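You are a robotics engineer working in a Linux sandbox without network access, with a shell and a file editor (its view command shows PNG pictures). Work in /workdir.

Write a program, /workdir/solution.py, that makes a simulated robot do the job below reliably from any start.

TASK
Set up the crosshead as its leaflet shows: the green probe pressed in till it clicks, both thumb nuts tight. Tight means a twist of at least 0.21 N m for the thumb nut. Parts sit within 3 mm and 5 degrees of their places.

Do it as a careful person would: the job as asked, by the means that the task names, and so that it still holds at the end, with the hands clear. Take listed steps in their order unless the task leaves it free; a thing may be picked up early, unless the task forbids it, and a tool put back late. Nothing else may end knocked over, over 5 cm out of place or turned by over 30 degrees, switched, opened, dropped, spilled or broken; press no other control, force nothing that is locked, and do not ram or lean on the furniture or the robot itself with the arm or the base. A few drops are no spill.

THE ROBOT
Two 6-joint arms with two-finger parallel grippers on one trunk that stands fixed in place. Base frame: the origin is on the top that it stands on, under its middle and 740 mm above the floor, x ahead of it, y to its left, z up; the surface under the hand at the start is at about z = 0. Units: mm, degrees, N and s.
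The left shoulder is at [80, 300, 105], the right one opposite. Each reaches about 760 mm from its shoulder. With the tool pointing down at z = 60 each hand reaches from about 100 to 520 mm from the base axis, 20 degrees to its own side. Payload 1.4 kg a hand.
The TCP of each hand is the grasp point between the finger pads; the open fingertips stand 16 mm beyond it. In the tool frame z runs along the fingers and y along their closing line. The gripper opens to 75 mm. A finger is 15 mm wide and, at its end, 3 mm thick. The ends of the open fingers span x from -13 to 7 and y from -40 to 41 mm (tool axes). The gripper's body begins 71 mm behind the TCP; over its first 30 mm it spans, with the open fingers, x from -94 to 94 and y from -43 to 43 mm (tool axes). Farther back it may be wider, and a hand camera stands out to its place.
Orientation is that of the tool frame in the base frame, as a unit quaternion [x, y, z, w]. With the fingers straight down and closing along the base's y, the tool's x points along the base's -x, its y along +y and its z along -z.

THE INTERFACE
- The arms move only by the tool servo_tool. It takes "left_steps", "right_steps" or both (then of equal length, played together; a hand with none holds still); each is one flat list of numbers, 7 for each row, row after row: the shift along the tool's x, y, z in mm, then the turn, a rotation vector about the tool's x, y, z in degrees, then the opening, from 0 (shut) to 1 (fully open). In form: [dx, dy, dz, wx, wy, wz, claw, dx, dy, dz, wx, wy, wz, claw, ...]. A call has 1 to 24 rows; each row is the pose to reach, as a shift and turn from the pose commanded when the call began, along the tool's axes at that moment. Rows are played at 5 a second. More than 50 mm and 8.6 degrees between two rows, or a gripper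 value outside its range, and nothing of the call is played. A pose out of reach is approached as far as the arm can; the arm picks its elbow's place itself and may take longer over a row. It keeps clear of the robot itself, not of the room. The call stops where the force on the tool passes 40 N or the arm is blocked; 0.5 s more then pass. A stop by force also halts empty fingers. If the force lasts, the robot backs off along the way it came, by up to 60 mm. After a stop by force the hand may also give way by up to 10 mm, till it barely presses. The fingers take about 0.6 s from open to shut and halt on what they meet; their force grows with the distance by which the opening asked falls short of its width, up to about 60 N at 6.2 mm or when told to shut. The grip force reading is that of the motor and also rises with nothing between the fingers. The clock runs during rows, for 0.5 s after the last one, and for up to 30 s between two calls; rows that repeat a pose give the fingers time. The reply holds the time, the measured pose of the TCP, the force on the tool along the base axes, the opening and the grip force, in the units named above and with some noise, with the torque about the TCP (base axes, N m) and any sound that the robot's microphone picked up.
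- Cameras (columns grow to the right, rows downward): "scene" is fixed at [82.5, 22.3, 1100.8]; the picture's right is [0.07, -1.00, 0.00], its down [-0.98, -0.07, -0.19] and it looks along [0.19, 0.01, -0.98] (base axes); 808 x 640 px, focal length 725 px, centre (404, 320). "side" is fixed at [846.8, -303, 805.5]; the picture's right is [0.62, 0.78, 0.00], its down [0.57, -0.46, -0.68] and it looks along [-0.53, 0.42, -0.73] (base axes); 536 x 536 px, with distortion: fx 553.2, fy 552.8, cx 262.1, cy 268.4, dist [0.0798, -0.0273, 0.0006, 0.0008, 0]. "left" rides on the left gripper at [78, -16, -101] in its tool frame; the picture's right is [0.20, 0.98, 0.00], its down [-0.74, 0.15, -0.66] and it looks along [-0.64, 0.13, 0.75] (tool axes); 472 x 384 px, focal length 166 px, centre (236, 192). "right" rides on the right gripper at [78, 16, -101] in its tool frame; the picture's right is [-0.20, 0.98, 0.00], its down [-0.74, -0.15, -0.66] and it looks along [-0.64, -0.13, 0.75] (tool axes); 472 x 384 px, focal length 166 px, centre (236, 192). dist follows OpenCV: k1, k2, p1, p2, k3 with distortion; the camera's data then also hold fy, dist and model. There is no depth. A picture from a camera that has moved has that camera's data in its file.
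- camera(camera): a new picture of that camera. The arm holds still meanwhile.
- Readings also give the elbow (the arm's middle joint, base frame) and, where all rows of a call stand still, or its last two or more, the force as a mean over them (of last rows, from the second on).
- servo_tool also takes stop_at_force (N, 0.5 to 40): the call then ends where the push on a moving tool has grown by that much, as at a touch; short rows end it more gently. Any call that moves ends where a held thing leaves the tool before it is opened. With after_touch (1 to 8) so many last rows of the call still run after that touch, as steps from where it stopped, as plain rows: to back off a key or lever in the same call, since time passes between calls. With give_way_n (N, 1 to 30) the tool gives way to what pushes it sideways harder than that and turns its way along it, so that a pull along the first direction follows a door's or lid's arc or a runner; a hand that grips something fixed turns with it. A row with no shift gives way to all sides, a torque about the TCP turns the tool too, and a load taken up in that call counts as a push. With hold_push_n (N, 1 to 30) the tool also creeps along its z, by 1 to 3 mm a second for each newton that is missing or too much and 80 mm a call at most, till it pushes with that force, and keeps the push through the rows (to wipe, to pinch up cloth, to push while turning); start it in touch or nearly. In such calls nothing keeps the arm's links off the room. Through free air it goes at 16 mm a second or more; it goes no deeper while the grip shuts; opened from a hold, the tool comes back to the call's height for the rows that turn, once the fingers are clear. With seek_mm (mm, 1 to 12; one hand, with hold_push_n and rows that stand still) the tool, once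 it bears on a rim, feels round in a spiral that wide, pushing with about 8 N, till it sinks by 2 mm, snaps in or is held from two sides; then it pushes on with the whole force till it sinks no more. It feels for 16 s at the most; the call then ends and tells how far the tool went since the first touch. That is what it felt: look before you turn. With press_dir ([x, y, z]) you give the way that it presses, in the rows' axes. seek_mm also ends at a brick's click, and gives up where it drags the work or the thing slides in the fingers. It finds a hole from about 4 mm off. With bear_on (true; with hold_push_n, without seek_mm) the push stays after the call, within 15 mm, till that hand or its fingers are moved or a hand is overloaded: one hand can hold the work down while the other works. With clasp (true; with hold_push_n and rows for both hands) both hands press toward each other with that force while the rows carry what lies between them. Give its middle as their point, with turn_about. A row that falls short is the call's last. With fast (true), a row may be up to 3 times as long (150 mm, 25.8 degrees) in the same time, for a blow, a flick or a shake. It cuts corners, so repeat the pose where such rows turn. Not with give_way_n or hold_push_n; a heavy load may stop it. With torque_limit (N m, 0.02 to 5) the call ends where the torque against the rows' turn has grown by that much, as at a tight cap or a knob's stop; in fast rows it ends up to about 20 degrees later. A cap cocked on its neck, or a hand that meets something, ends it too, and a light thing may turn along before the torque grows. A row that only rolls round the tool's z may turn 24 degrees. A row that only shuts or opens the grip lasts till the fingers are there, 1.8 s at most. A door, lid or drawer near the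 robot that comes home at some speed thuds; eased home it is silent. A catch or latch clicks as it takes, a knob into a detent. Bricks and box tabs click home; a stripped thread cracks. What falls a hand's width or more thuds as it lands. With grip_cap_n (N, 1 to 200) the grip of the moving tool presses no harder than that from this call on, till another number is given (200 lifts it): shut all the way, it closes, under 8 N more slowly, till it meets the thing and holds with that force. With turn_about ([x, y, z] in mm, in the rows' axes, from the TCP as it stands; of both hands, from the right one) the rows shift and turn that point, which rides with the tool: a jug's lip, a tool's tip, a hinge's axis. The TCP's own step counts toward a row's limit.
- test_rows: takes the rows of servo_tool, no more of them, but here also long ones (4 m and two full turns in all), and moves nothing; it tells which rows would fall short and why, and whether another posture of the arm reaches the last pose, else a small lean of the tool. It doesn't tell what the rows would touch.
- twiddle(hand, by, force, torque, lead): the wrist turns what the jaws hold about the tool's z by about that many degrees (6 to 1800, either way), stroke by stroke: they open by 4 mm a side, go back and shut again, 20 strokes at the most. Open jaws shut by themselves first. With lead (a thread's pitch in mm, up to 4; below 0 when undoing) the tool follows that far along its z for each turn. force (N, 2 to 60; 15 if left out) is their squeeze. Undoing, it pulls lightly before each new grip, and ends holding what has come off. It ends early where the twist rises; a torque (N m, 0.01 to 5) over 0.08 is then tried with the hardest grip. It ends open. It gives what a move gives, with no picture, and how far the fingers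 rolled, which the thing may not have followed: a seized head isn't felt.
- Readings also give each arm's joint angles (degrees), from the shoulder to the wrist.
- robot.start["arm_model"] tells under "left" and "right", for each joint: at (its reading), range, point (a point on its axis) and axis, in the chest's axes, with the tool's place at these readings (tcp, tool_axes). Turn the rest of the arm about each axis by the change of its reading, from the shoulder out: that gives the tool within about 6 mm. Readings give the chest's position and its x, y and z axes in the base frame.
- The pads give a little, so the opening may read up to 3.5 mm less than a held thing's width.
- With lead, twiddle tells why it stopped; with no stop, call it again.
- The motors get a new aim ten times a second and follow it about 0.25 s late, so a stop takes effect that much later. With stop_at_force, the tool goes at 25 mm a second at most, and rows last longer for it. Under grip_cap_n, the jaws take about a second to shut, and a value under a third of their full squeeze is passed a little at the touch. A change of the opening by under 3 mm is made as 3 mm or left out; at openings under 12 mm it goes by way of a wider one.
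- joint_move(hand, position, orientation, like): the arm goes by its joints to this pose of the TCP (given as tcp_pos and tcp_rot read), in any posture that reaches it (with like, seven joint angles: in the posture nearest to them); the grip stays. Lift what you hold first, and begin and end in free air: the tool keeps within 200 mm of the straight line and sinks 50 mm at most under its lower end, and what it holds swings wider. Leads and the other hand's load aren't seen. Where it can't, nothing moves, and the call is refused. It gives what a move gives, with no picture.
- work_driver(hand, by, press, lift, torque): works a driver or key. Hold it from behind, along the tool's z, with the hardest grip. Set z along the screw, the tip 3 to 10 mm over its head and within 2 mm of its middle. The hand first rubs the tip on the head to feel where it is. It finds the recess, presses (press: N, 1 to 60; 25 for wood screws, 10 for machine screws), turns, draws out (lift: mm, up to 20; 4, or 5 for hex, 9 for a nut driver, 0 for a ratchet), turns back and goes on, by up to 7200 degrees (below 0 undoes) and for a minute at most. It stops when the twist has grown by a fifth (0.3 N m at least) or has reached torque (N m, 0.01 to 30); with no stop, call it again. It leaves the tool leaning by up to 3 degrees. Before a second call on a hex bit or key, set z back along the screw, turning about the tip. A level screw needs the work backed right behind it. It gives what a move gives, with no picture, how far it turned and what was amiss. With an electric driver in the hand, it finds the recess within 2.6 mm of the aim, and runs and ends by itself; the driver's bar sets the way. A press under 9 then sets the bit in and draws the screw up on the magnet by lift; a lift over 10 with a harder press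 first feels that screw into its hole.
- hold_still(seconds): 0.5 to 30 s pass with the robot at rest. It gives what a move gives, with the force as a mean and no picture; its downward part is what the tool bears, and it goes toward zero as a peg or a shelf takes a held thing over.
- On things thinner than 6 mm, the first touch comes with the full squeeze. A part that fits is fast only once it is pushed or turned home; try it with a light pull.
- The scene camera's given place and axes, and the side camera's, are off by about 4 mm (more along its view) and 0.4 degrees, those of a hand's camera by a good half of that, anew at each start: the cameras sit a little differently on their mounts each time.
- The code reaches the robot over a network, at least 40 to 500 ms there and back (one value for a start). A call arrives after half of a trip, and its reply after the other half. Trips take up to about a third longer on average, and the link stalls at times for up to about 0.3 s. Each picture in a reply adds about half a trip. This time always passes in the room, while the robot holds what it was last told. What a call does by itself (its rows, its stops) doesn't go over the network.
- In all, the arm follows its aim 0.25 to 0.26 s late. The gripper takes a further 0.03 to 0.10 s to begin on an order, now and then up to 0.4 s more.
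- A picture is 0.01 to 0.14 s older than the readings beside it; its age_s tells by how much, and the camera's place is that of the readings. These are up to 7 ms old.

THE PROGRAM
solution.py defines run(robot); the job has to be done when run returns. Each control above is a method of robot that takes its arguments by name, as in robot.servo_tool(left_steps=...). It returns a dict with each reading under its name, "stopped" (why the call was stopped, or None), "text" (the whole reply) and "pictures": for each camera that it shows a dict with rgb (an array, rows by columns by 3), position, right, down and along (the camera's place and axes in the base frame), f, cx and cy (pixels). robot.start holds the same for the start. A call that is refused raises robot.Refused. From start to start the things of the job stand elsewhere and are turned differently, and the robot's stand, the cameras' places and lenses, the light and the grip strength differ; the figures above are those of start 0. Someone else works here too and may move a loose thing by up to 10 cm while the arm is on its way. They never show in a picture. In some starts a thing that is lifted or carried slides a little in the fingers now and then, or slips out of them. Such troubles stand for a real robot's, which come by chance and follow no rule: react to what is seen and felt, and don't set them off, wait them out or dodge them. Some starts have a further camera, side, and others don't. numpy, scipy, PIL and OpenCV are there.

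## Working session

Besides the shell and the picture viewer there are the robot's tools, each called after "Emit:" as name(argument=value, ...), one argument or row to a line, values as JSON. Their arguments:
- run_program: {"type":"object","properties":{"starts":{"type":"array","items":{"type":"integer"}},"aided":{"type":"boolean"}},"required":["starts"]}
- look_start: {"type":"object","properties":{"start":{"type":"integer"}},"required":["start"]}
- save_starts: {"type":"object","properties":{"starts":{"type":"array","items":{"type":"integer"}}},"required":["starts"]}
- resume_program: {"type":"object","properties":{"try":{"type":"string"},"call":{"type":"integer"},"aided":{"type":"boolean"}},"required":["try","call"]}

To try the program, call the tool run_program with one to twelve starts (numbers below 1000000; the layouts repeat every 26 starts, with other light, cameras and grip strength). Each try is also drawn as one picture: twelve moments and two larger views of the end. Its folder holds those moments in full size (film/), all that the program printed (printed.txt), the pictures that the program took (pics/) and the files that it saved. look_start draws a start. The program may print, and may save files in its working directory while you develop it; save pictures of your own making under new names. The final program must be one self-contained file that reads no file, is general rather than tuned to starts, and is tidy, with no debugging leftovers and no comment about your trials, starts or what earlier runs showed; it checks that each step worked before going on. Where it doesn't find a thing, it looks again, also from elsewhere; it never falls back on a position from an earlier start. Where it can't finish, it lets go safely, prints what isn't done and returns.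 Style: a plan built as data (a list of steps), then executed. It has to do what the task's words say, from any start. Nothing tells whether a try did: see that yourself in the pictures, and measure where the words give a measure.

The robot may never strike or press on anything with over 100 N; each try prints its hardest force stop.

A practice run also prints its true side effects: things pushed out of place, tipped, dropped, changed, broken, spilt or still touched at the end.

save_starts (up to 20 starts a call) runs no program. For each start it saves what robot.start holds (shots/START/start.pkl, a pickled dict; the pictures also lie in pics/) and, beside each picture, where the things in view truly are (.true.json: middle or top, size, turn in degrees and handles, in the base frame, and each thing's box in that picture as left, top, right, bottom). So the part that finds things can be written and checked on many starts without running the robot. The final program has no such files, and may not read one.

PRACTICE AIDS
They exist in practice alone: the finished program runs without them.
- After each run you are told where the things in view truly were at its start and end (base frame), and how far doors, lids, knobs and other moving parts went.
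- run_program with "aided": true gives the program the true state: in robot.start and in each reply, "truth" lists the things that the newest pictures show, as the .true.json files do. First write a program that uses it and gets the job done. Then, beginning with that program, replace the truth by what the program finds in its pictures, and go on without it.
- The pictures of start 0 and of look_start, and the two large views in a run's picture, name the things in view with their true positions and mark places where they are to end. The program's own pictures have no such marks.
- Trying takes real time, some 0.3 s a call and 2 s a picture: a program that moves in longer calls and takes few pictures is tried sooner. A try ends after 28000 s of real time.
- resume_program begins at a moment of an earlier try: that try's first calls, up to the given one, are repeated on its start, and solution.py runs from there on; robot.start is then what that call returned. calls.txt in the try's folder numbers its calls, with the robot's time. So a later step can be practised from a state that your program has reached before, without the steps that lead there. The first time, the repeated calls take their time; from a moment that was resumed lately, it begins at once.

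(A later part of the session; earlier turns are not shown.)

Emit:
run_program(
  starts=[201,202,203,204,205,206,207,208,209,210,211,212],
  aided=true,
)

```text
start 201: the program ran to its end; ended at 1766 s after 991 calls; force stops 0; side effects: none; picture: runs/050_start201/film.png
truly, at the start (base frame, mm): flow sleeve middle [277.0, 608.0, 20.0], turned 95.0 degrees; brass guider middle [441.0, 282.0, 22.0], turned -78.0 degrees; melt ring middle [414.0, 410.0, 8.0], turned 46.0 degrees; die carrier middle [184.0, 351.0, 11.0], turned -156.0 degrees; nosed die middle [431.0, 495.0, 13.0], turned -80.0 degrees; clamp plate middle [318.0, 23.0, 5.0], turned 21.0 degrees; thrust collar middle [327.0, -120.0, 5.0], turned 97.0 degrees; thrust collar middle [480.0, 209.0, 5.0], turned 140.0 degrees; cartridge heater middle [499.0, -130.0, 29.0], turned -94.0 degrees; cartridge heater middle [408.0, 67.0, 29.0], turned -56.0 degrees; cartridge heater middle [226.0, 19.0, 29.0], turned 116.0 degrees; cartridge heater middle [439.0, 194.0, 29.0], turned 98.0 degrees; thumb nut middle [682.0, 22.0, 7.0], turned -31.0 degrees; thumb nut middle [565.0, -14.0, 7.0], turned -114.0 degrees; heat probe middle [470.0, 95.0, 45.0], turned -90.0 degrees; crosshead leaflet middle [653.0, 283.0, 133.0], turned -93.0 degrees
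truly, at the end (base frame, mm): flow sleeve middle [325.0, 225.0, 60.0], turned -45.0 degrees; brass guider middle [325.0, 225.0, 90.0], turned 169.0 degrees; melt ring middle [325.0, 225.0, 88.0], turned -54.0 degrees; die carrier middle [324.0, 226.0, 101.0], turned -116.0 degrees; nosed die middle [324.0, 226.0, 117.0], turned -169.0 degrees; clamp plate middle [325.0, 226.0, 126.0], turned -90.0 degrees; thrust collar middle [326.0, 267.0, 136.0], turned 147.0 degrees; thrust collar middle [325.0, 184.0, 135.0], turned 80.0 degrees; cartridge heater middle [285.0, 185.0, 61.0], turned -74.0 degrees; cartridge heater middle [285.0, 265.0, 61.0], turned -16.0 degrees; cartridge heater middle [365.0, 265.0, 61.0], turned -164.0 degrees; cartridge heater middle [365.0, 185.0, 61.0], turned 118.0 degrees; thumb nut middle [325.0, 183.0, 146.0], turned -178.0 degrees; thumb nut middle [325.0, 267.0, 147.0], turned 103.0 degrees; heat probe middle [283.0, 225.0, 69.0], turned -61.0 degrees
The crosshead is set up.

start 202: the program ran to its end; ended at 1378 s after 848 calls; force stops 1, the hardest at 40 N; side effects: none; picture: runs/050_start202/film.png
truly, at the start (base frame, mm): flow sleeve middle [202.0, -166.0, 20.0], turned -40.0 degrees; brass guider middle [171.0, 46.0, 22.0], turned -72.0 degrees; melt ring middle [278.0, -287.0, 8.0], turned 7.0 degrees; die carrier middle [268.0, 1.0, 11.0], turned -117.0 degrees; nosed die middle [84.0, -122.0, 13.0], turned -53.0 degrees; clamp plate middle [577.0, -333.0, 5.0], turned 138.0 degrees; thrust collar middle [474.0, -116.0, 5.0], turned 70.0 degrees; thrust collar middle [266.0, -378.0, 5.0], turned 50.0 degrees; cartridge heater middle [585.0, -477.0, 29.0], turned 64.0 degrees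; cartridge heater middle [440.0, -223.0, 29.0], turned -176.0 degrees; cartridge heater middle [411.0, -40.0, 29.0], turned -121.0 degrees; cartridge heater middle [482.0, -373.0, 29.0], turned -99.0 degrees; thumb nut middle [476.0, -268.0, 7.0], turned -50.0 degrees; thumb nut middle [501.0, -463.0, 7.0], turned -84.0 degrees; heat probe middle [548.0, -166.0, 45.0], turned -45.0 degrees; tooling clipboard middle [244.0, 392.0, 6.0], turned -38.0 degrees
truly, at the end (base frame, mm): flow sleeve middle [353.0, -177.0, 60.0], turned -115.0 degrees; brass guider middle [353.0, -176.0, 90.0], turned 162.0 degrees; melt ring middle [353.0, -176.0, 88.0], turned 62.0 degrees; die carrier middle [353.0, -177.0, 101.0], turned 158.0 degrees; nosed die middle [353.0, -177.0, 117.0], turned -138.0 degrees; clamp plate middle [353.0, -177.0, 126.0], turned 135.0 degrees; thrust collar middle [384.0, -206.0, 135.0], turned 86.0 degrees; thrust collar middle [324.0, -146.0, 136.0], turned 123.0 degrees; cartridge heater middle [354.0, -234.0, 61.0], turned 137.0 degrees; cartridge heater middle [410.0, -177.0, 61.0], turned -102.0 degrees; cartridge heater middle [297.0, -177.0, 61.0], turned -117.0 degrees; cartridge heater middle [353.0, -120.0, 61.0], turned -21.0 degrees; thumb nut middle [324.0, -147.0, 147.0], turned 115.0 degrees; thumb nut middle [383.0, -207.0, 146.0], turned 149.0 degrees; heat probe middle [324.0, -207.0, 69.0], turned -20.0 degrees
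The crosshead is set up.

start 203: the program ran to its end; ended at 1168 s after 877 calls; force stops 0; side effects: none; picture: runs/050_start203/film.png
truly, at the start (base frame, mm): flow sleeve middle [283.0, -317.0, 20.0], turned -16.0 degrees; brass guider middle [439.0, -9.0, 22.0], turned 90.0 degrees; melt ring middle [532.0, -332.0, 8.0], turned -85.0 degrees; die carrier middle [324.0, 197.0, 11.0], turned 62.0 degrees; nosed die middle [145.0, 21.0, 13.0], turned -38.0 degrees; clamp plate middle [471.0, -169.0, 5.0], turned -53.0 degrees; thrust collar middle [181.0, -191.0, 5.0], turned -180.0 degrees; thrust collar middle [258.0, -55.0, 5.0], turned -167.0 degrees; cartridge heater middle [375.0, -583.0, 29.0], turned 22.0 degrees; cartridge heater middle [528.0, -270.0, 29.0], turned 152.0 degrees; cartridge heater middle [368.0, -298.0, 29.0], turned -26.0 degrees; cartridge heater middle [519.0, -414.0, 29.0], turned -113.0 degrees; thumb nut middle [319.0, -388.0, 7.0], turned 99.0 degrees; thumb nut middle [320.0, -481.0, 7.0], turned -29.0 degrees; heat probe middle [470.0, -305.0, 45.0], turned -90.0 degrees; tooling clipboard middle [650.0, 305.0, 6.0], turned -83.0 degrees
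truly, at the end (base frame, mm): flow sleeve middle [325.0, -175.0, 60.0], turned 74.0 degrees; brass guider middle [325.0, -175.0, 90.0], turned 140.0 degrees; melt ring middle [325.0, -174.0, 88.0], turned 36.0 degrees; die carrier middle [325.0, -174.0, 101.0], turned 13.0 degrees; nosed die middle [325.0, -174.0, 117.0], turned -48.0 degrees; clamp plate middle [325.0, -174.0, 126.0], turned -90.0 degrees; thrust collar middle [325.0, -216.0, 135.0], turned 110.0 degrees; thrust collar middle [326.0, -134.0, 136.0], turned 152.0 degrees; cartridge heater middle [365.0, -215.0, 61.0], turned 44.0 degrees; cartridge heater middle [285.0, -215.0, 61.0], turned 152.0 degrees; cartridge heater middle [365.0, -135.0, 61.0], turned -7.0 degrees; cartridge heater middle [285.0, -135.0, 61.0], turned -114.0 degrees; thumb nut middle [325.0, -133.0, 147.0], turned -121.0 degrees; thumb nut middle [325.0, -217.0, 147.0], turned -118.0 degrees; heat probe middle [283.0, -175.0, 69.0], turned -90.0 degrees
The crosshead is set up.

start 204: the program ran to its end; ended at 1457 s after 979 calls; force stops 0; side effects: none; picture: runs/050_start204/film.png
truly, at the start (base frame, mm): flow sleeve middle [400.0, 460.0, 20.0], turned -129.0 degrees; brass guider middle [377.0, 232.0, 22.0], turned 81.0 degrees; melt ring middle [506.0, 251.0, 8.0], turned -1.0 degrees; die carrier middle [431.0, 335.0, 11.0], turned -99.0 degrees; nosed die middle [475.0, 136.0, 13.0], turned -43.0 degrees; clamp plate middle [300.0, -104.0, 5.0], turned -96.0 degrees; thrust collar middle [400.0, -249.0, 5.0], turned 97.0 degrees; thrust collar middle [184.0, 188.0, 5.0], turned -47.0 degrees; cartridge heater middle [445.0, 221.0, 29.0], turned -89.0 degrees; cartridge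 heater middle [424.0, 35.0, 29.0], turned -171.0 degrees; cartridge heater middle [546.0, 38.0, 29.0], turned -173.0 degrees; cartridge heater middle [524.0, 130.0, 29.0], turned -151.0 degrees; thumb nut middle [261.0, -300.0, 7.0], turned 74.0 degrees; thumb nut middle [369.0, -58.0, 7.0], turned 153.0 degrees; heat probe middle [470.0, -5.0, 45.0], turned -90.0 degrees; die polish tin middle [680.0, -405.0, 18.0], turned -42.0 degrees
truly, at the end (base frame, mm): flow sleeve middle [325.0, 125.0, 60.0], turned 108.0 degrees; brass guider middle [324.0, 125.0, 90.0], turned -80.0 degrees; melt ring middle [324.0, 125.0, 88.0], turned -66.0 degrees; die carrier middle [324.0, 126.0, 101.0], turned -155.0 degrees; nosed die middle [325.0, 125.0, 117.0], turned -103.0 degrees; clamp plate middle [325.0, 125.0, 126.0], turned -90.0 degrees; thrust collar middle [325.0, 83.0, 135.0], turned 145.0 degrees; thrust collar middle [326.0, 167.0, 136.0], turned -69.0 degrees; cartridge heater middle [365.0, 165.0, 61.0], turned -59.0 degrees; cartridge heater middle [365.0, 85.0, 61.0], turned -91.0 degrees; cartridge heater middle [285.0, 85.0, 61.0], turned -144.0 degrees; cartridge heater middle [285.0, 165.0, 61.0], turned -121.0 degrees; thumb nut middle [325.0, 167.0, 147.0], turned -141.0 degrees; thumb nut middle [325.0, 83.0, 147.0], turned -150.0 degrees; heat probe middle [283.0, 125.0, 69.0], turned -49.0 degrees
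The crosshead is set up.

start 205: the program ran to its end; ended at 1304 s after 865 calls; force stops 0; side effects: none; picture: runs/050_start205/film.png
truly, at the start (base frame, mm): flow sleeve middle [425.0, 484.0, 20.0], turned -93.0 degrees; brass guider middle [229.0, 472.0, 22.0], turned 106.0 degrees; melt ring middle [300.0, 386.0, 8.0], turned -94.0 degrees; die carrier middle [401.0, 394.0, 11.0], turned 53.0 degrees; nosed die middle [288.0, 452.0, 13.0], turned 127.0 degrees; clamp plate middle [196.0, 99.0, 5.0], turned 74.0 degrees; thrust collar middle [444.0, 168.0, 5.0], turned 8.0 degrees; thrust collar middle [442.0, 233.0, 5.0], turned -138.0 degrees; cartridge heater middle [407.0, 63.0, 29.0], turned 62.0 degrees; cartridge heater middle [511.0, -160.0, 29.0], turned -64.0 degrees; cartridge heater middle [303.0, 9.0, 29.0], turned -99.0 degrees; cartridge heater middle [342.0, -123.0, 29.0], turned -92.0 degrees; thumb nut middle [348.0, -57.0, 7.0], turned 159.0 degrees; thumb nut middle [562.0, -29.0, 7.0], turned -138.0 degrees; heat probe middle [470.0, 95.0, 45.0], turned -90.0 degrees; crosshead leaflet middle [651.0, 275.0, 133.0], turned -82.0 degrees
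truly, at the end (base frame, mm): flow sleeve middle [325.0, 225.0, 60.0], turned 147.0 degrees; brass guider middle [324.0, 225.0, 90.0], turned -23.0 degrees; melt ring middle [324.0, 225.0, 88.0], turned 167.0 degrees; die carrier middle [324.0, 226.0, 101.0], turned -37.0 degrees; nosed die middle [325.0, 226.0, 117.0], turned 37.0 degrees; clamp plate middle [325.0, 226.0, 126.0], turned 90.0 degrees; thrust collar middle [326.0, 267.0, 136.0], turned 79.0 degrees; thrust collar middle [325.0, 182.0, 135.0], turned -59.0 degrees; cartridge heater middle [365.0, 185.0, 61.0], turned 72.0 degrees; cartridge heater middle [285.0, 185.0, 61.0], turned -44.0 degrees; cartridge heater middle [365.0, 265.0, 61.0], turned -28.0 degrees; cartridge heater middle [285.0, 265.0, 61.0], turned -12.0 degrees; thumb nut middle [325.0, 267.0, 147.0], turned -11.0 degrees; thumb nut middle [325.0, 183.0, 146.0], turned 50.0 degrees; heat probe middle [283.0, 225.0, 69.0], turned -60.0 degrees
The crosshead is set up.

start 206: the program ran to its end; ended at 1097 s after 820 calls; force stops 0; side effects: none; picture: runs/050_start206/film.png
truly, at the start (base frame, mm): flow sleeve middle [361.0, 624.0, 20.0], turned -17.0 degrees; brass guider middle [367.0, 379.0, 22.0], turned 111.0 degrees; melt ring middle [165.0, 200.0, 8.0], turned -33.0 degrees; die carrier middle [186.0, 390.0, 11.0], turned -140.0 degrees; nosed die middle [314.0, 445.0, 13.0], turned 78.0 degrees; clamp plate middle [334.0, -38.0, 5.0], turned -163.0 degrees; thrust collar middle [405.0, 78.0, 5.0], turned -27.0 degrees; thrust collar middle [251.0, 74.0, 5.0], turned -37.0 degrees; cartridge heater middle [204.0, 105.0, 29.0], turned 178.0 degrees; cartridge heater middle [511.0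, -53.0, 29.0], turned -52.0 degrees; cartridge heater middle [470.0, 240.0, 29.0], turned -171.0 degrees; cartridge heater middle [376.0, -143.0, 29.0], turned 161.0 degrees; thumb nut middle [156.0, 56.0, 7.0], turned 95.0 degrees; thumb nut middle [547.0, 56.0, 7.0], turned -141.0 degrees; heat probe middle [470.0, 95.0, 45.0], turned -90.0 degrees; crosshead leaflet middle [657.0, 338.0, 133.0], turned -95.0 degrees
truly, at the end (base frame, mm): flow sleeve middle [325.0, 225.0, 60.0], turned -156.0 degrees; brass guider middle [325.0, 225.0, 90.0], turned 11.0 degrees; melt ring middle [324.0, 225.0, 88.0], turned -112.0 degrees; die carrier middle [324.0, 225.0, 101.0], turned 80.0 degrees; nosed die middle [325.0, 225.0, 117.0], turned -11.0 degrees; clamp plate middle [325.0, 225.0, 126.0], turned 89.0 degrees; thrust collar middle [326.0, 183.0, 135.0], turned -18.0 degrees; thrust collar middle [325.0, 267.0, 136.0], turned 37.0 degrees; cartridge heater middle [365.0, 265.0, 61.0], turned -112.0 degrees; cartridge heater middle [285.0, 185.0, 61.0], turned -13.0 degrees; cartridge heater middle [365.0, 185.0, 61.0], turned 179.0 degrees; cartridge heater middle [285.0, 265.0, 61.0], turned -139.0 degrees; thumb nut middle [325.0, 267.0, 147.0], turned -81.0 degrees; thumb nut middle [325.0, 183.0, 146.0], turned 72.0 degrees; heat probe middle [283.0, 225.0, 69.0], turned -60.0 degrees
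The crosshead is set up.

start 207: the program ran to its end; ended at 1129 s after 829 calls; force stops 0; side effects: none; picture: runs/050_start207/film.png
truly, at the start (base frame, mm): flow sleeve middle [306.0, 429.0, 20.0], turned 124.0 degrees; brass guider middle [333.0, 512.0, 22.0], turned 33.0 degrees; melt ring middle [502.0, 347.0, 8.0], turned 17.0 degrees; die carrier middle [204.0, 359.0, 11.0], turned 3.0 degrees; nosed die middle [481.0, 209.0, 13.0], turned -165.0 degrees; clamp plate middle [268.0, -41.0, 5.0], turned 152.0 degrees; thrust collar middle [230.0, 93.0, 5.0], turned -164.0 degrees; thrust collar middle [532.0, 208.0, 5.0], turned 162.0 degrees; cartridge heater middle [549.0, 128.0, 29.0], turned 44.0 degrees; cartridge heater middle [274.0, 65.0, 29.0], turned 142.0 degrees; cartridge heater middle [333.0, 10.0, 29.0], turned 53.0 degrees; cartridge heater middle [212.0, -138.0, 29.0], turned -148.0 degrees; thumb nut middle [505.0, 144.0, 7.0], turned 167.0 degrees; thumb nut middle [323.0, 65.0, 7.0], turned 163.0 degrees; heat probe middle [470.0, 95.0, 45.0], turned -90.0 degrees; crosshead leaflet middle [687.0, 302.0, 133.0], turned -90.0 degrees
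truly, at the end (base frame, mm): flow sleeve middle [325.0, 225.0, 60.0], turned 4.0 degrees; brass guider middle [325.0, 225.0, 90.0], turned -97.0 degrees; melt ring middle [325.0, 225.0, 88.0], turned -72.0 degrees; die carrier middle [325.0, 225.0, 101.0], turned -122.0 degrees; nosed die middle [325.0, 225.0, 117.0], turned 125.0 degrees; clamp plate middle [326.0, 225.0, 126.0], turned 90.0 degrees; thrust collar middle [326.0, 267.0, 136.0], turned -123.0 degrees; thrust collar middle [324.0, 183.0, 135.0], turned 138.0 degrees; cartridge heater middle [285.0, 185.0, 61.0], turned 74.0 degrees; cartridge heater middle [365.0, 265.0, 61.0], turned -147.0 degrees; cartridge heater middle [365.0, 185.0, 61.0], turned 74.0 degrees; cartridge heater middle [285.0, 265.0, 61.0], turned -67.0 degrees; thumb nut middle [325.0, 183.0, 146.0], turned -51.0 degrees; thumb nut middle [325.0, 267.0, 147.0], turned -38.0 degrees; heat probe middle [283.0, 225.0, 69.0], turned -60.0 degrees
The crosshead is set up.

start 208: the program ran to its end; ended at 1319 s after 956 calls; force stops 0; side effects: none; picture: runs/050_start208/film.png
truly, at the start (base frame, mm): flow sleeve middle [339.0, 306.0, 20.0], turned -126.0 degrees; brass guider middle [468.0, 252.0, 22.0], turned -176.0 degrees; melt ring middle [242.0, 438.0, 8.0], turned 2.0 degrees; die carrier middle [524.0, 328.0, 11.0], turned 9.0 degrees; nosed die middle [230.0, 236.0, 13.0], turned -85.0 degrees; clamp plate middle [245.0, -90.0, 5.0], turned -106.0 degrees; thrust collar middle [448.0, 147.0, 5.0], turned 154.0 degrees; thrust collar middle [282.0, -207.0, 5.0], turned 37.0 degrees; cartridge heater middle [552.0, 87.0, 29.0], turned -161.0 degrees; cartridge heater middle [210.0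, 9.0, 29.0], turned -168.0 degrees; cartridge heater middle [421.0, 26.0, 29.0], turned 98.0 degrees; cartridge heater middle [430.0, -316.0, 29.0], turned 170.0 degrees; thumb nut middle [325.0, -144.0, 7.0], turned 171.0 degrees; thumb nut middle [146.0, 137.0, 7.0], turned -137.0 degrees; heat probe middle [470.0, -5.0, 45.0], turned -90.0 degrees; die polish tin middle [680.0, -405.0, 18.0], turned -42.0 degrees
truly, at the end (base frame, mm): flow sleeve middle [325.0, 125.0, 60.0], turned 144.0 degrees; brass guider middle [325.0, 125.0, 90.0], turned 164.0 degrees; melt ring middle [325.0, 125.0, 88.0], turned -146.0 degrees; die carrier middle [324.0, 126.0, 101.0], turned -61.0 degrees; nosed die middle [325.0, 126.0, 117.0], turned -164.0 degrees; clamp plate middle [325.0, 126.0, 126.0], turned -91.0 degrees; thrust collar middle [325.0, 83.0, 135.0], turned -168.0 degrees; thrust collar middle [326.0, 167.0, 136.0], turned 81.0 degrees; cartridge heater middle [285.0, 165.0, 61.0], turned -132.0 degrees; cartridge heater middle [365.0, 165.0, 61.0], turned -87.0 degrees; cartridge heater middle [365.0, 85.0, 61.0], turned 49.0 degrees; cartridge heater middle [285.0, 85.0, 61.0], turned 179.0 degrees; thumb nut middle [325.0, 83.0, 146.0], turned 44.0 degrees; thumb nut middle [325.0, 167.0, 147.0], turned -19.0 degrees; heat probe middle [283.0, 125.0, 69.0], turned -48.0 degrees
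The crosshead is set up.

start 209: the program ran to its end; ended at 1285 s after 932 calls; force stops 0; side effects: none; picture: runs/050_start209/film.png
truly, at the start (base frame, mm): flow sleeve middle [488.0, 87.0, 20.0], turned 98.0 degrees; brass guider middle [169.0, 221.0, 22.0], turned 98.0 degrees; melt ring middle [482.0, 192.0, 8.0], turned 86.0 degrees; die carrier middle [404.0, 273.0, 11.0], turned -112.0 degrees; nosed die middle [452.0, 419.0, 13.0], turned 93.0 degrees; clamp plate middle [370.0, -29.0, 5.0], turned 26.0 degrees; thrust collar middle [209.0, -64.0, 5.0], turned 8.0 degrees; thrust collar middle [329.0, -263.0, 5.0], turned -31.0 degrees; cartridge heater middle [318.0, -167.0, 29.0], turned 149.0 degrees; cartridge heater middle [501.0, -10.0, 29.0], turned 106.0 degrees; cartridge heater middle [540.0, -47.0, 29.0], turned -94.0 degrees; cartridge heater middle [372.0, -157.0, 29.0], turned -88.0 degrees; thumb nut middle [151.0, 105.0, 7.0], turned -90.0 degrees; thumb nut middle [210.0, -119.0, 7.0], turned -153.0 degrees; heat probe middle [470.0, -5.0, 45.0], turned -90.0 degrees; crosshead leaflet middle [675.0, 164.0, 133.0], turned -91.0 degrees
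truly, at the end (base frame, mm): flow sleeve middle [325.0, 125.0, 60.0], turned 37.0 degrees; brass guider middle [325.0, 125.0, 90.0], turned 8.0 degrees; melt ring middle [324.0, 125.0, 88.0], turned 16.0 degrees; die carrier middle [324.0, 126.0, 101.0], turned 178.0 degrees; nosed die middle [324.0, 126.0, 117.0], turned 13.0 degrees; clamp plate middle [325.0, 126.0, 126.0], turned 89.0 degrees; thrust collar middle [326.0, 167.0, 136.0], turned 48.0 degrees; thrust collar middle [325.0, 83.0, 135.0], turned 18.0 degrees; cartridge heater middle [365.0, 165.0, 61.0], turned 159.0 degrees; cartridge heater middle [285.0, 85.0, 61.0], turned 91.0 degrees; cartridge heater middle [285.0, 165.0, 61.0], turned -73.0 degrees; cartridge heater middle [365.0, 85.0, 61.0], turned -74.0 degrees; thumb nut middle [325.0, 83.0, 146.0], turned 87.0 degrees; thumb nut middle [325.0, 167.0, 147.0], turned 51.0 degrees; heat probe middle [283.0, 125.0, 69.0], turned -49.0 degrees
The crosshead is set up.

start 210: the program ran to its end; ended at 1113 s after 820 calls; force stops 0; side effects: none; picture: runs/050_start210/film.png
truly, at the start (base frame, mm): flow sleeve middle [362.0, 373.0, 20.0], turned 159.0 degrees; brass guider middle [363.0, 286.0, 22.0], turned -138.0 degrees; melt ring middle [194.0, 58.0, 8.0], turned 44.0 degrees; die carrier middle [205.0, 326.0, 11.0], turned 148.0 degrees; nosed die middle [535.0, 462.0, 13.0], turned 108.0 degrees; clamp plate middle [289.0, -123.0, 5.0], turned -60.0 degrees; thrust collar middle [184.0, 239.0, 5.0], turned -128.0 degrees; thrust collar middle [354.0, -240.0, 5.0], turned -92.0 degrees; cartridge heater middle [478.0, 157.0, 29.0], turned 68.0 degrees; cartridge heater middle [88.0, -59.0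, 29.0], turned -16.0 degrees; cartridge heater middle [509.0, 102.0, 29.0], turned 97.0 degrees; cartridge heater middle [521.0, 52.0, 29.0], turned 78.0 degrees; thumb nut middle [387.0, -94.0, 7.0], turned 106.0 degrees; thumb nut middle [400.0, 14.0, 7.0], turned -133.0 degrees; heat probe middle [470.0, -5.0, 45.0], turned -90.0 degrees; die polish tin middle [680.0, -405.0, 18.0], turned -42.0 degrees
truly, at the end (base frame, mm): flow sleeve middle [325.0, 125.0, 60.0], turned 49.0 degrees; brass guider middle [324.0, 125.0, 90.0], turned 132.0 degrees; melt ring middle [324.0, 126.0, 88.0], turned 74.0 degrees; die carrier middle [324.0, 126.0, 101.0], turned 178.0 degrees; nosed die middle [325.0, 125.0, 117.0], turned 29.0 degrees; clamp plate middle [325.0, 125.0, 126.0], turned -90.0 degrees; thrust collar middle [325.0, 83.0, 135.0], turned -81.0 degrees; thrust collar middle [326.0, 166.0, 136.0], turned -56.0 degrees; cartridge heater middle [365.0, 85.0, 61.0], turned 68.0 degrees; cartridge heater middle [365.0, 165.0, 61.0], turned 4.0 degrees; cartridge heater middle [285.0, 165.0, 61.0], turned 136.0 degrees; cartridge heater middle [285.0, 85.0, 61.0], turned 79.0 degrees; thumb nut middle [325.0, 167.0, 148.0], turned -57.0 degrees; thumb nut middle [325.0, 83.0, 146.0], turned 64.0 degrees; heat probe middle [283.0, 125.0, 69.0], turned -50.0 degrees
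The crosshead is set up.

start 211: the program ran to its end; ended at 1624 s after 963 calls; force stops 0; side effects: none; picture: runs/050_start211/film.png
truly, at the start (base frame, mm): flow sleeve middle [476.0, 120.0, 20.0], turned -141.0 degrees; brass guider middle [125.0, 124.0, 22.0], turned -120.0 degrees; melt ring middle [389.0, 280.0, 8.0], turned -161.0 degrees; die carrier middle [264.0, 191.0, 11.0], turned 127.0 degrees; nosed die middle [506.0, 236.0, 13.0], turned -118.0 degrees; clamp plate middle [219.0, -38.0, 5.0], turned -60.0 degrees; thrust collar middle [170.0, 194.0, 5.0], turned -111.0 degrees; thrust collar middle [368.0, -284.0, 5.0], turned 52.0 degrees; cartridge heater middle [352.0, -139.0, 29.0], turned 85.0 degrees; cartridge heater middle [466.0, 17.0, 29.0], turned 101.0 degrees; cartridge heater middle [284.0, -131.0, 29.0], turned 120.0 degrees; cartridge heater middle [257.0, -307.0, 29.0], turned -175.0 degrees; thumb nut middle [602.0, -228.0, 7.0], turned -10.0 degrees; thumb nut middle [372.0, -61.0, 7.0], turned 26.0 degrees; heat probe middle [470.0, -55.0, 45.0], turned -90.0 degrees; copper paste tin middle [710.0, -345.0, 30.0], turned -52.0 degrees
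truly, at the end (base frame, mm): flow sleeve middle [325.0, 75.0, 60.0], turned 114.0 degrees; brass guider middle [325.0, 75.0, 90.0], turned -170.0 degrees; melt ring middle [324.0, 76.0, 88.0], turned 119.0 degrees; die carrier middle [324.0, 76.0, 101.0], turned 117.0 degrees; nosed die middle [324.0, 75.0, 117.0], turned -178.0 degrees; clamp plate middle [325.0, 75.0, 126.0], turned -90.0 degrees; thrust collar middle [325.0, 33.0, 135.0], turned -142.0 degrees; thrust collar middle [326.0, 117.0, 136.0], turned 112.0 degrees; cartridge heater middle [365.0, 35.0, 61.0], turned -118.0 degrees; cartridge heater middle [285.0, 115.0, 61.0], turned 81.0 degrees; cartridge heater middle [365.0, 115.0, 61.0], turned 132.0 degrees; cartridge heater middle [285.0, 35.0, 61.0], turned -134.0 degrees; thumb nut middle [325.0, 33.0, 147.0], turned -104.0 degrees; thumb nut middle [325.0, 117.0, 147.0], turned -176.0 degrees; heat probe middle [283.0, 75.0, 69.0], turned -119.0 degrees
The crosshead is set up.

start 212: the program ran to its end; ended at 1369 s after 903 calls; force stops 0; side effects: none; picture: runs/050_start212/film.png
truly, at the start (base frame, mm): flow sleeve middle [173.0, -169.0, 20.0], turned 45.0 degrees; brass guider middle [466.0, 116.0, 22.0], turned -100.0 degrees; melt ring middle [464.0, -92.0, 8.0], turned 154.0 degrees; die carrier middle [248.0, 129.0, 11.0], turned -57.0 degrees; nosed die middle [139.0, -50.0, 13.0], turned 78.0 degrees; clamp plate middle [488.0, -562.0, 5.0], turned -147.0 degrees; thrust collar middle [361.0, -53.0, 5.0], turned 89.0 degrees; thrust collar middle [313.0, -321.0, 5.0], turned -44.0 degrees; cartridge heater middle [170.0, -255.0, 29.0], turned -1.0 degrees; cartridge heater middle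 [353.0, -353.0, 29.0], turned 2.0 degrees; cartridge heater middle [542.0, -228.0, 29.0], turned -32.0 degrees; cartridge heater middle [261.0, -372.0, 29.0], turned 33.0 degrees; thumb nut middle [480.0, -208.0, 7.0], turned 173.0 degrees; thumb nut middle [524.0, -364.0, 7.0], turned 151.0 degrees; heat probe middle [470.0, -305.0, 45.0], turned -90.0 degrees; tooling clipboard middle [650.0, 305.0, 6.0], turned -83.0 degrees
truly, at the end (base frame, mm): flow sleeve middle [325.0, -175.0, 60.0], turned 115.0 degrees; brass guider middle [324.0, -175.0, 90.0], turned -146.0 degrees; melt ring middle [324.0, -175.0, 88.0], turned -153.0 degrees; die carrier middle [324.0, -175.0, 101.0], turned -57.0 degrees; nosed die middle [324.0, -175.0, 117.0], turned 81.0 degrees; clamp plate middle [325.0, -175.0, 126.0], turned -91.0 degrees; thrust collar middle [325.0, -217.0, 135.0], turned 73.0 degrees; thrust collar middle [326.0, -133.0, 136.0], turned 1.0 degrees; cartridge heater middle [285.0, -215.0, 61.0], turned -83.0 degrees; cartridge heater middle [365.0, -135.0, 61.0], turned 33.0 degrees; cartridge heater middle [285.0, -135.0, 61.0], turned -54.0 degrees; cartridge heater middle [365.0, -215.0, 61.0], turned 32.0 degrees; thumb nut middle [325.0, -217.0, 147.0], turned -3.0 degrees; thumb nut middle [325.0, -133.0, 147.0], turned -76.0 degrees; heat probe middle [283.0, -175.0, 69.0], turned -91.0 degrees
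The crosshead is set up.
```

```bash
cd /workdir; for s in $(seq 201 212); do echo == $s; grep -E "TROUBLE|STOPPED|rake|examined" runs/050_start$s/log.txt | cut -c1-120; done
```

```text
== 201
321 t559 STOPPED stopped in row 4 (left hand): the held thing left the tool; the commanded pose is now the measured one
321 t559 TROUBLE the plate slipped out of the fingers
534 t922 rake right 35.54 -150.00 -174.11 [ 0.49  0.63 -0.61] [-0.62 -0.24 -0.75]
552 t989 rake right 32.70 -150.00 -150.00 [ 0.45  0.58 -0.68] [-0.54 -0.42 -0.73]
571 t1060 rake right 40.16 -150.00 -151.57 [ 0.42  0.67 -0.61] [-0.47 -0.41 -0.78]
== 202
333 t549 STOPPED stopped in row 3 (right hand): the force on the tool passed its limit at 40 N (the readings are from af
== 203
403 t538 TROUBLE the nut is not where it was seen
411 t561 examined nut 1.00 [ 361.54 -299.4     0.  ] 0.00 0.00
413 t566 examined nut 0.95 [ 361.54 -300.72    0.  ] 0.00 0.00
== 204
45 t103 TROUBLE the sleeve is not where it was seen
58 t146 examined sleeve 0.85 [427.64 537.7    0.  ] 0.00 0.00
60 t149 examined sleeve 0.94 [425.89 536.25   0.  ] 0.00 0.00
150 t273 STOPPED stopped in row 6 (left hand): the held thing left the tool; the commanded pose is now the measured one
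150 t273 TROUBLE the carrier slipped out of the fingers
165 t318 examined carrier 0.79 [433.5  254.24   0.  ] 0.00 0.00
167 t321 examined carrier 0.70 [434.1  256.57   0.  ] 0.00 0.00
495 t751 STOPPED stopped in row 9 (left hand): the held thing left the tool; the commanded pose is now the measured one
495 t751 TROUBLE the nut slipped out of the fingers
505 t779 examined nut 0.75 [ 420.8  -108.57   15.  ] 90.00 -173.93
507 t782 examined nut 0.71 [ 422.24 -107.92   15.  ] 90.00 -172.76
== 205
== 206
== 207
== 208
73 t128 STOPPED stopped in row 6 (left hand): the held thing left the tool; the commanded pose is now the measured one
73 t128 TROUBLE the guider slipped out of the fingers
83 t157 examined guider 0.70 [472.77 216.44  22.75] 118.00 5.32
85 t162 examined guider 0.65 [474.41 216.02  22.75] 118.00 4.10
186 t286 TROUBLE the ring is not where it was seen
194 t309 examined ring 0.74 [205.2  381.38   0.  ] 0.00 0.00
196 t313 examined ring 0.71 [205.37 382.61   0.  ] 0.00 0.00
== 209
247 t372 TROUBLE the heater does not show as it should
257 t406 TROUBLE the heater is hidden from the hand's camera
== 210
== 211
35 t97 TROUBLE the sleeve is not where it was seen
43 t127 examined sleeve 0.84 [530.06 160.98   0.  ] 0.00 0.00
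45 t131 examined sleeve 0.92 [530.34 164.15   0.  ] 0.00 0.00
85 t190 STOPPED stopped in row 5 (left hand): the held thing left the tool; the commanded pose is now the measured one
85 t190 TROUBLE the guider slipped out of the fingers
95 t225 examined guider 0.79 [192.95  95.41   0.  ] 0.00 0.00
97 t231 examined guider 0.86 [195.81  95.72   0.  ] 0.00 0.00
== 212
111 t210 STOPPED stopped in row 4 (right hand): the held thing left the tool; the commanded pose is now the measured one
111 t210 TROUBLE the ring slipped out of the fingers
121 t239 examined ring 0.91 [467.06 -82.37   0.  ] 0.00 0.00
123 t243 examined ring 0.89 [467.57 -81.87   0.  ] 0.00 0.00
369 t587 STOPPED stopped in row 4 (right hand): the held thing left the tool; the commanded pose is now the measured one
369 t587 TROUBLE the plate slipped out of the fingers
```

```bash
cd /workdir; for s in 201 210; do echo == $s; awk '/STATE 23/{f=1} f' runs/050_start$s/log.txt | grep -E "STATE|twist|strokes" | cut -c1-100; done
```

```text
== 201
741 t1405 STATE 23 call 741
741 t1405 strokes left 0.00 56.83 -103.17
748 t1416 twist 54.34 28.90 0.05 0.04
749 t1417 twist 52.64 28.90 0.07 0.05
750 t1419 twist 40.31 28.90 -0.05 0.04
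751 t1421 twist 28.33 28.90 -0.02 0.02
752 t1423 twist 16.37 28.90 -0.03 0.04
753 t1424 twist 4.25 28.90 -0.04 0.08
754 t1426 twist -7.80 28.90 -0.05 0.04
755 t1428 twist -19.83 28.90 -0.07 0.03
756 t1430 twist -31.54 28.90 -0.03 0.02
757 t1431 twist -43.46 28.90 -0.06 0.09
758 t1433 twist -55.21 28.90 -0.03 0.04
759 t1435 twist -66.87 28.90 -0.01 0.07
760 t1436 twist -79.10 28.90 -0.14 0.07
761 t1438 twist -91.18 28.90 -0.08 0.08
762 t1440 twist -103.24 28.90 -0.08 0.09
767 t1448 twist 28.81 28.90 0.02 0.06
768 t1449 twist 26.77 28.90 -0.00 0.10
769 t1451 twist 14.94 28.90 0.03 0.02
770 t1453 twist 2.72 28.90 -0.07 0.06
771 t1454 twist -9.14 28.90 -0.02 0.04
772 t1456 twist -20.90 28.90 -0.03 0.04
773 t1458 twist -32.65 28.90 -0.03 0.01
774 t1460 twist -44.94 28.90 -0.13 0.07
775 t1461 twist -56.71 28.90 -0.03 0.04
776 t1463 twist -68.55 28.90 -0.04 0.05
777 t1465 twist -80.52 28.90 -0.06 0.09
778 t1466 twist -92.90 28.90 -0.16 0.07
779 t1468 twist -103.02 28.90 -0.05 0.07
785 t1477 twist 29.49 28.90 0.05 0.06
786 t1478 twist 27.26 28.90 -0.00 0.06
787 t1480 twist 15.50 28.90 0.00 0.07
788 t1482 twist 3.84 28.90 0.02 0.04
789 t1484 twist -8.23 28.90 -0.06 0.01
790 t1485 twist -19.96 28.90 -0.02 0.03
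791 t1487 twist -31.63 28.90 -0.02 0.08
792 t1489 twist -43.06 28.90 0.03 0.04
793 t1490 twist -54.20 28.90 0.09 0.11
794 t1492 twist -64.83 28.90 0.14 0.19
795 t1494 twist -66.37 28.90 0.19 0.21
796 t1495 twist -68.31 28.90 0.17 0.22
797 t1496 twist -69.94 28.90 0.21 0.17
798 t1498 twist -71.94 28.90 0.19 0.16
799 t1499 twist -73.79 28.90 0.19 0.20
800 t1500 twist -75.47 28.90 0.20 0.17
801 t1502 twist -77.41 28.90 0.19 0.16
802 t1503 twist -78.89 28.90 0.25 0.18
803 t1504 twist -80.59 28.90 0.29 0.19
804 t1505 twist -82.36 28.90 0.29 0.19
805 t1507 twist -84.76 28.90 0.18 0.33
806 t1508 twist -86.28 28.90 0.21 0.22
807 t1510 twist -87.85 28.90 0.25 0.22
808 t1511 twist -89.75 28.90 0.21 0.26
809 t1512 twist -91.36 28.90 0.23 0.23
810 t1514 twist -93.04 28.90 0.24 0.23
811 t1515 twist -94.70 28.90 0.25 0.26
812 t1516 twist -96.25 28.90 0.30 0.22
813 t1517 twist -97.82 28.90 0.34 0.20
814 t1519 twist -99.71 28.90 0.33 0.25
815 t1520 twist -101.69 28.90 0.29 0.25
820 t1528 twist 32.24 28.70 0.24 0.23
821 t1530 twist 30.36 28.70 0.24 0.22
822 t1531 twist 28.23 28.50 0.21 0.24
823 t1532 twist 26.27 28.30 0.19 0.17
824 t1534 twist 23.59 28.10 0.07 0.14
825 t1535 twist 21.09 27.70 -0.02 -0.01
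826 t1536 twist 12.46 27.00 0.52 0.39
827 t1538 twist 10.88 27.00 0.41 0.36
828 t1539 twist 9.34 27.00 0.42 0.32
829 t1541 twist 7.82 27.00 0.42 0.34
830 t1542 twist 6.26 27.20 0.40 0.32
831 t1543 twist 4.85 27.20 0.43 0.34
832 t1545 twist 3.24 27.20 0.40 0.34
833 t1546 twist 1.62 27.20 0.40 0.40
834 t1547 twist 0.13 27.20 0.42 0.38
835 t1549 twist -1.39 27.20 0.41 0.35
836 t1550 twist -2.76 27.20 0.45 0.33
837 t1551 twist -4.27 27.20 0.43 0.35
838 t1552 twist -5.87 27.20 0.41 0.35
839 t1554 twist -7.39 27.20 0.41 0.40
840 t1555 twist -8.79 27.20 0.43 0.37
841 t1556 twist -10.32 27.20 0.42 0.34
842 t1558 twist -11.80 27.20 0.42 0.37
843 t1559 twist -13.36 27.20 0.41 0.39
844 t1560 twist -14.84 27.20 0.42 0.38
845 t1562 twist -16.37 27.20 0.41 0.36
846 t1563 twist -17.97 27.20 0.40 0.35
847 t1564 twist -19.50 27.20 0.41 0.42
848 t1566 twist -21.14 27.20 0.40 0.39
849 t1567 twist -22.81 27.20 0.39 0.35
850 t1568 twist -24.43 27.20 0.40 0.33
851 t1570 twist -26.11 27.20 0.39 0.47
852 t1571 twist -27.59 27.20 0.43 0.39
853 t1572 twist -29.10 27.20 0.42 0.41
854 t1574 twist -30.53 27.20 0.44 0.35
855 t1575 twist -32.03 27.20 0.42 0.39
856 t1576 twist -33.47 27.20 0.43 0.47
857 t1578 twist -34.91 27.20 0.43 0.38
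858 t1579 twist -36.41 27.20 0.42 0.40
859 t1580 twist -37.75 27.20 0.44 0.39
860 t1582 twist -38.79 27.20 0.49 0.42
861 t1583 twist -40.19 27.20 0.44 0.41
862 t1584 twist -41.38 27.20 0.47 0.40
863 t1585 twist -42.68 27.20 0.45 0.50
864 t1587 twist -43.79 27.20 0.48 0.50
868 t1592 STATE 24 call 868
868 t1592 strokes left 0.00 73.42 -86.58
875 t1603 twist 71.85 27.20 0.19 0.12
876 t1605 twist 70.46 27.20 0.27 0.08
877 t1606 twist 68.18 27.20 0.19 0.26
878 t1607 twist 66.26 27.20 0.18 0.13
879 t1609 twist 64.15 27.20 0.14 0.02
880 t1610 twist 62.15 27.20 0.10 0.13
881 t1611 twist 60.43 27.20 0.13 0.13
882 t1613 twist 58.81 27.20 0.17 0.06
883 t1614 twist 56.85 27.20 0.16 0.04
884 t1615 twist 54.66 27.20 0.11 0.09
885 t1617 twist 52.90 27.20 0.13 0.07
886 t1618 twist 51.01 27.20 0.11 0.06
887 t1619 twist 49.15 27.20 0.10 0.01
888 t1620 twist 47.14 27.20 0.08 0.10
889 t1622 twist 45.72 27.20 0.14 0.02
890 t1623 twist 44.07 27.20 0.18 0.11
891 t1624 twist 42.11 27.20 0.17 0.14
892 t1626 twist 40.22 27.20 0.17 0.11
893 t1627 twist 38.63 27.20 0.23 0.09
894 t1628 twist 36.84 27.20 0.25 0.14
895 t1630 twist 34.68 27.20 0.22 0.17
896 t1631 twist 32.46 27.20 0.17 0.15
897 t1632 twist 30.72 27.20 0.20 0.18
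898 t1634 twist 28.95 27.20 0.22 0.21
899 t1635 twist 27.14 27.20 0.24 0.19
900 t1636 twist 25.39 27.20 0.27 0.17
901 t1638 twist 23.18 27.20 0.23 0.14
902 t1639 twist 21.19 27.20 0.22 0.18
903 t1640 twist 19.07 27.20 0.18 0.14
904 t1642 twist 17.28 27.20 0.20 0.16
905 t1643 twist 15.11 27.20 0.16 0.14
906 t1644 twist 13.35 27.20 0.18 0.16
907 t1645 twist 11.61 27.20 0.21 0.18
908 t1647 twist 9.80 27.20 0.22 0.15
909 t1648 twist 7.97 27.20 0.24 0.17
910 t1649 twist 5.96 27.20 0.22 0.20
911 t1651 twist 4.01 27.20 0.22 0.22
912 t1652 twist 2.19 27.20 0.24 0.25
913 t1653 twist 0.20 27.20 0.23 0.17
914 t1655 twist -1.73 27.20 0.23 0.20
915 t1656 twist -3.81 27.20 0.22 0.21
916 t1657 twist -5.54 27.20 0.24 0.16
917 t1659 twist -7.60 27.20 0.23 0.20
918 t1660 twist -9.59 27.20 0.22 0.19
919 t1661 twist -11.33 27.20 0.25 0.18
920 t1663 twist -13.31 27.20 0.24 0.22
921 t1664 twist -15.35 27.20 0.22 0.15
922 t1665 twist -17.45 27.20 0.19 0.15
923 t1667 twist -19.33 27.20 0.20 0.11
924 t1668 twist -21.56 27.20 0.15 0.14
925 t1669 twist -23.54 27.20 0.14 0.13
926 t1671 twist -25.32 27.20 0.16 0.10
927 t1672 twist -27.22 27.20 0.17 0.21
928 t1673 twist -29.26 27.20 0.14 0.05
929 t1674 twist -31.12 27.20 0.16 0.06
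930 t1676 twist -33.09 27.20 0.14 0.07
931 t1677 twist -35.19 27.20 0.12 0.08
932 t1678 twist -36.80 27.20 0.16 0.08
933 t1680 twist -38.72 27.20 0.16 0.17
934 t1681 twist -40.59 27.20 0.17 0.16
935 t1682 twist -42.58 27.20 0.16 0.07
936 t1684 twist -44.63 27.20 0.14 0.05
937 t1685 twist -46.67 27.20 0.11 0.04
938 t1686 twist -48.21 27.20 0.17 0.12
939 t1688 twist -50.31 27.20 0.15 0.00
940 t1689 twist -52.48 27.20 0.10 0.15
941 t1690 twist -54.22 27.20 0.13 -0.07
942 t1692 twist -56.61 27.20 0.06 -0.06
943 t1693 twist -58.47 27.20 0.08 -0.08
944 t1694 twist -67.48 27.20 0.55 0.27
945 t1696 twist -69.38 27.20 0.35 0.21
946 t1697 twist -71.18 27.20 0.36 0.26
947 t1698 twist -72.76 27.20 0.40 0.22
948 t1700 twist -74.18 27.20 0.43 0.25
949 t1701 twist -75.52 27.20 0.43 0.25
950 t1702 twist -76.89 27.20 0.44 0.26
951 t1704 twist -78.32 27.20 0.41 0.26
952 t1705 twist -79.78 27.20 0.42 0.24
953 t1706 twist -81.16 27.20 0.43 0.32
954 t1708 twist -82.45 27.20 0.44 0.23
955 t1709 twist -83.74 27.20 0.43 0.24
960 t1717 twist 50.53 27.20 0.27 0.22
961 t1718 twist 48.70 27.20 0.27 0.25
962 t1719 twist 47.04 27.20 0.32 0.35
963 t1721 twist 45.39 27.20 0.36 0.26
964 t1722 twist 43.91 27.20 0.41 0.33
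965 t1723 twist 42.28 27.20 0.39 0.35
966 t1725 twist 40.86 27.20 0.43 0.36
967 t1726 twist 39.50 27.20 0.43 0.38
968 t1727 twist 38.06 27.20 0.43 0.41
969 t1729 twist 36.93 27.20 0.47 0.38
970 t1730 twist 35.72 27.20 0.46 0.53
971 t1731 twist 34.55 27.20 0.47 0.33
975 t1737 STATE 25 call 975
975 t1737 strokes left 0.00 56.83 -103.17
982 t1749 twist 56.48 28.50 0.37 0.40
983 t1750 twist 56.00 28.70 0.56 0.72
984 t1751 twist 55.85 28.70 0.62 0.56
985 t1752 twist 55.72 28.70 0.63 0.57
989 t1759 STATE 26 call 989
== 210
608 t869 STATE 23 call 608
608 t869 strokes left 5.00 39.67 -120.33
615 t878 twist 37.10 28.80 -0.03 0.02
616 t879 twist 35.40 28.80 -0.02 0.04
617 t880 twist 23.94 28.80 0.03 0.06
618 t882 twist 12.12 28.80 -0.01 0.04
619 t883 twist 0.48 28.80 -0.00 0.05
620 t885 twist -11.39 28.80 -0.04 -0.04
621 t886 twist -23.19 28.80 -0.03 0.07
622 t888 twist -34.62 28.80 0.02 0.12
623 t889 twist -46.39 28.80 -0.02 0.07
624 t890 twist -57.93 28.80 0.02 0.05
625 t892 twist -69.74 28.80 -0.01 0.04
626 t893 twist -81.50 28.80 0.01 0.04
627 t895 twist -93.08 28.80 0.04 0.06
628 t896 twist -104.87 28.80 -0.01 0.04
629 t898 twist -116.69 28.80 -0.01 0.05
630 t898 twist -119.83 28.80 0.04 0.11
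635 t905 twist 12.54 28.80 -0.03 0.09
636 t906 twist 10.68 28.80 -0.04 0.02
637 t908 twist -0.98 28.80 0.01 -0.01
638 t909 twist -12.48 28.80 0.02 0.06
639 t911 twist -24.35 28.80 -0.04 0.09
640 t912 twist -36.10 28.80 -0.02 0.06
641 t914 twist -47.64 28.80 0.01 0.05
642 t915 twist -59.35 28.80 -0.01 0.03
643 t916 twist -71.03 28.80 -0.01 0.00
644 t918 twist -82.72 28.80 0.01 0.02
645 t920 twist -94.59 28.80 -0.05 0.09
646 t921 twist -106.24 28.80 -0.00 0.04
647 t922 twist -117.89 28.80 0.01 0.06
652 t929 twist 14.88 28.80 -0.01 0.01
653 t930 twist 13.25 28.80 0.03 0.03
654 t931 twist 1.43 28.80 -0.03 0.09
655 t932 twist -10.13 28.80 0.02 0.05
656 t934 twist -21.85 28.80 -0.03 0.04
657 t935 twist -33.51 28.80 -0.01 0.09
658 t937 twist -44.80 28.80 0.03 0.06
659 t938 twist -56.43 28.80 -0.00 0.03
660 t939 twist -67.85 28.80 0.04 0.07
661 t941 twist -79.02 28.80 0.08 0.16
662 t942 twist -89.91 28.80 0.14 0.14
663 t943 twist -91.71 28.80 0.13 0.20
664 t944 twist -93.42 28.80 0.15 0.17
665 t945 twist -95.21 28.80 0.16 0.12
666 t946 twist -97.06 28.80 0.16 0.24
667 t947 twist -98.68 28.80 0.20 0.14
668 t948 twist -100.46 28.80 0.20 0.15
669 t949 twist -102.34 28.80 0.19 0.26
670 t950 twist -104.13 28.70 0.19 0.15
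671 t951 twist -106.05 28.70 0.18 0.19
672 t952 twist -108.46 28.60 0.08 0.14
673 t953 twist -110.61 28.40 0.02 0.12
674 t954 twist -119.79 27.20 0.04 0.03
679 t961 twist 13.81 27.00 0.20 0.18
680 t962 twist 12.11 27.00 0.23 0.15
681 t963 twist 10.45 27.00 0.26 0.19
682 t964 twist 8.67 27.00 0.27 0.21
683 t965 twist 7.02 27.00 0.30 0.23
684 t966 twist 4.90 27.20 0.26 0.29
685 t967 twist 3.32 27.20 0.29 0.23
686 t968 twist 1.25 27.20 0.26 0.26
687 t969 twist -0.48 27.20 0.27 0.29
688 t970 twist -2.10 27.20 0.31 0.27
689 t971 twist -4.15 27.20 0.28 0.28
690 t972 twist -5.99 27.20 0.29 0.28
691 t973 twist -7.66 27.20 0.32 0.21
692 t974 twist -9.51 27.20 0.33 0.27
693 t975 twist -11.41 27.20 0.32 0.25
694 t976 twist -13.12 27.20 0.35 0.28
695 t977 twist -14.86 27.20 0.37 0.25
696 t978 twist -16.59 27.20 0.37 0.29
697 t979 twist -18.56 27.20 0.34 0.38
698 t980 twist -20.18 27.20 0.38 0.29
699 t981 twist -21.90 27.20 0.37 0.34
700 t982 twist -23.49 27.20 0.40 0.35
701 t983 twist -25.00 27.20 0.41 0.34
702 t984 twist -26.63 27.20 0.39 0.32
703 t985 twist -28.15 27.20 0.41 0.36
704 t986 twist -29.58 27.20 0.42 0.33
705 t987 twist -31.14 27.20 0.40 0.35
706 t988 twist -32.57 27.20 0.42 0.29
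707 t989 twist -34.10 27.20 0.40 0.33
708 t990 twist -35.40 27.20 0.44 0.39
709 t991 twist -36.93 27.20 0.40 0.35
710 t992 twist -38.37 27.20 0.42 0.38
711 t993 twist -39.79 27.20 0.42 0.40
712 t994 twist -41.00 27.20 0.46 0.39
713 t995 twist -42.30 27.20 0.44 0.37
714 t996 twist -43.73 27.20 0.42 0.40
715 t997 twist -45.23 27.20 0.41 0.36
716 t998 twist -46.54 27.20 0.44 0.40
717 t999 twist -47.78 27.20 0.45 0.39
718 t1000 twist -48.96 27.20 0.46 0.51
719 t1001 twist -49.99 27.20 0.49 0.39
723 t1005 STATE 24 call 723
723 t1005 strokes left 0.00 52.13 -107.87
730 t1014 twist 50.74 28.80 0.21 0.10
731 t1015 twist 48.99 28.80 0.19 0.20
732 t1016 twist 47.72 28.80 0.28 0.18
733 t1017 twist 45.89 28.80 0.27 0.15
734 t1018 twist 44.03 28.80 0.26 0.18
735 t1019 twist 41.99 28.80 0.19 0.27
736 t1020 twist 40.38 28.80 0.22 0.30
737 t1021 twist 38.85 28.80 0.27 0.33
738 t1022 twist 37.39 28.80 0.32 0.20
739 t1023 twist 35.10 28.80 0.22 0.19
740 t1024 twist 33.97 28.80 0.34 0.22
741 t1025 twist 32.20 28.80 0.35 0.20
742 t1026 twist 29.84 28.80 0.23 0.20
743 t1028 twist 28.10 28.80 0.23 0.16
744 t1028 twist 26.53 28.80 0.28 0.19
745 t1030 twist 24.85 28.80 0.30 0.36
746 t1031 twist 22.99 28.80 0.31 0.28
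747 t1032 twist 20.79 28.80 0.24 0.21
748 t1033 twist 19.42 28.80 0.32 0.22
749 t1034 twist 17.62 28.80 0.33 0.20
750 t1035 twist 15.27 28.80 0.24 0.21
751 t1036 twist 13.50 29.00 0.26 0.31
752 t1037 twist 11.75 29.00 0.28 0.21
753 t1038 twist 9.86 29.00 0.29 0.21
754 t1039 twist 8.05 29.00 0.30 0.23
755 t1040 twist 6.31 29.00 0.33 0.22
756 t1041 twist 4.01 29.00 0.25 0.22
757 t1042 twist 2.29 29.00 0.26 0.23
758 t1043 twist 0.54 29.00 0.30 0.21
759 t1044 twist -1.52 29.00 0.25 0.24
760 t1045 twist -3.12 29.00 0.29 0.22
761 t1046 twist -4.98 29.00 0.30 0.25
762 t1047 twist -6.92 29.00 0.31 0.25
763 t1048 twist -8.80 29.00 0.32 0.24
764 t1049 twist -10.73 29.00 0.30 0.24
765 t1050 twist -12.68 29.00 0.30 0.25
766 t1051 twist -14.38 29.00 0.33 0.23
767 t1052 twist -16.27 29.00 0.34 0.30
768 t1053 twist -17.97 29.00 0.37 0.31
769 t1054 twist -19.73 29.00 0.38 0.24
770 t1055 twist -21.56 29.00 0.36 0.28
771 t1056 twist -23.55 29.00 0.33 0.28
772 t1057 twist -25.24 29.00 0.36 0.24
773 t1058 twist -27.34 29.00 0.32 0.31
774 t1059 twist -29.37 29.00 0.30 0.28
775 t1060 twist -31.14 28.80 0.32 0.26
776 t1061 twist -33.19 28.80 0.30 0.39
777 t1062 twist -34.97 28.80 0.32 0.28
778 t1063 twist -36.93 28.80 0.31 0.25
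779 t1064 twist -39.39 28.80 0.23 0.26
780 t1065 twist -41.74 28.70 0.17 0.20
781 t1066 twist -43.94 28.60 0.13 0.19
782 t1067 twist -46.32 28.30 0.06 0.04
783 t1068 twist -48.62 28.00 0.00 -0.02
784 t1069 twist -58.41 26.70 0.36 0.24
785 t1070 twist -60.19 26.70 0.38 0.34
786 t1071 twist -61.97 26.70 0.39 0.27
787 t1072 twist -63.80 26.70 0.38 0.25
788 t1073 twist -65.48 26.70 0.40 0.26
789 t1074 twist -67.33 26.70 0.37 0.21
790 t1075 twist -69.02 26.90 0.42 0.26
791 t1076 twist -70.83 26.90 0.37 0.26
792 t1077 twist -72.22 26.90 0.46 0.35
793 t1078 twist -73.51 26.90 0.44 0.42
794 t1079 twist -75.13 26.90 0.40 0.25
795 t1080 twist -76.56 27.00 0.43 0.31
796 t1081 twist -77.86 27.00 0.45 0.26
797 t1082 twist -79.09 27.00 0.46 0.26
798 t1083 twist -80.36 27.00 0.45 0.22
799 t1084 twist -81.57 27.00 0.48 0.23
803 t1089 STATE 25 call 803
803 t1089 strokes left 5.00 39.67 -120.33
811 t1099 twist 39.77 27.20 0.38 0.48
812 t1100 twist 39.32 27.20 0.57 0.50
813 t1101 twist 38.93 27.20 0.58 0.57
814 t1102 twist 38.69 27.20 0.61 0.48
818 t1107 STATE 26 call 818
```

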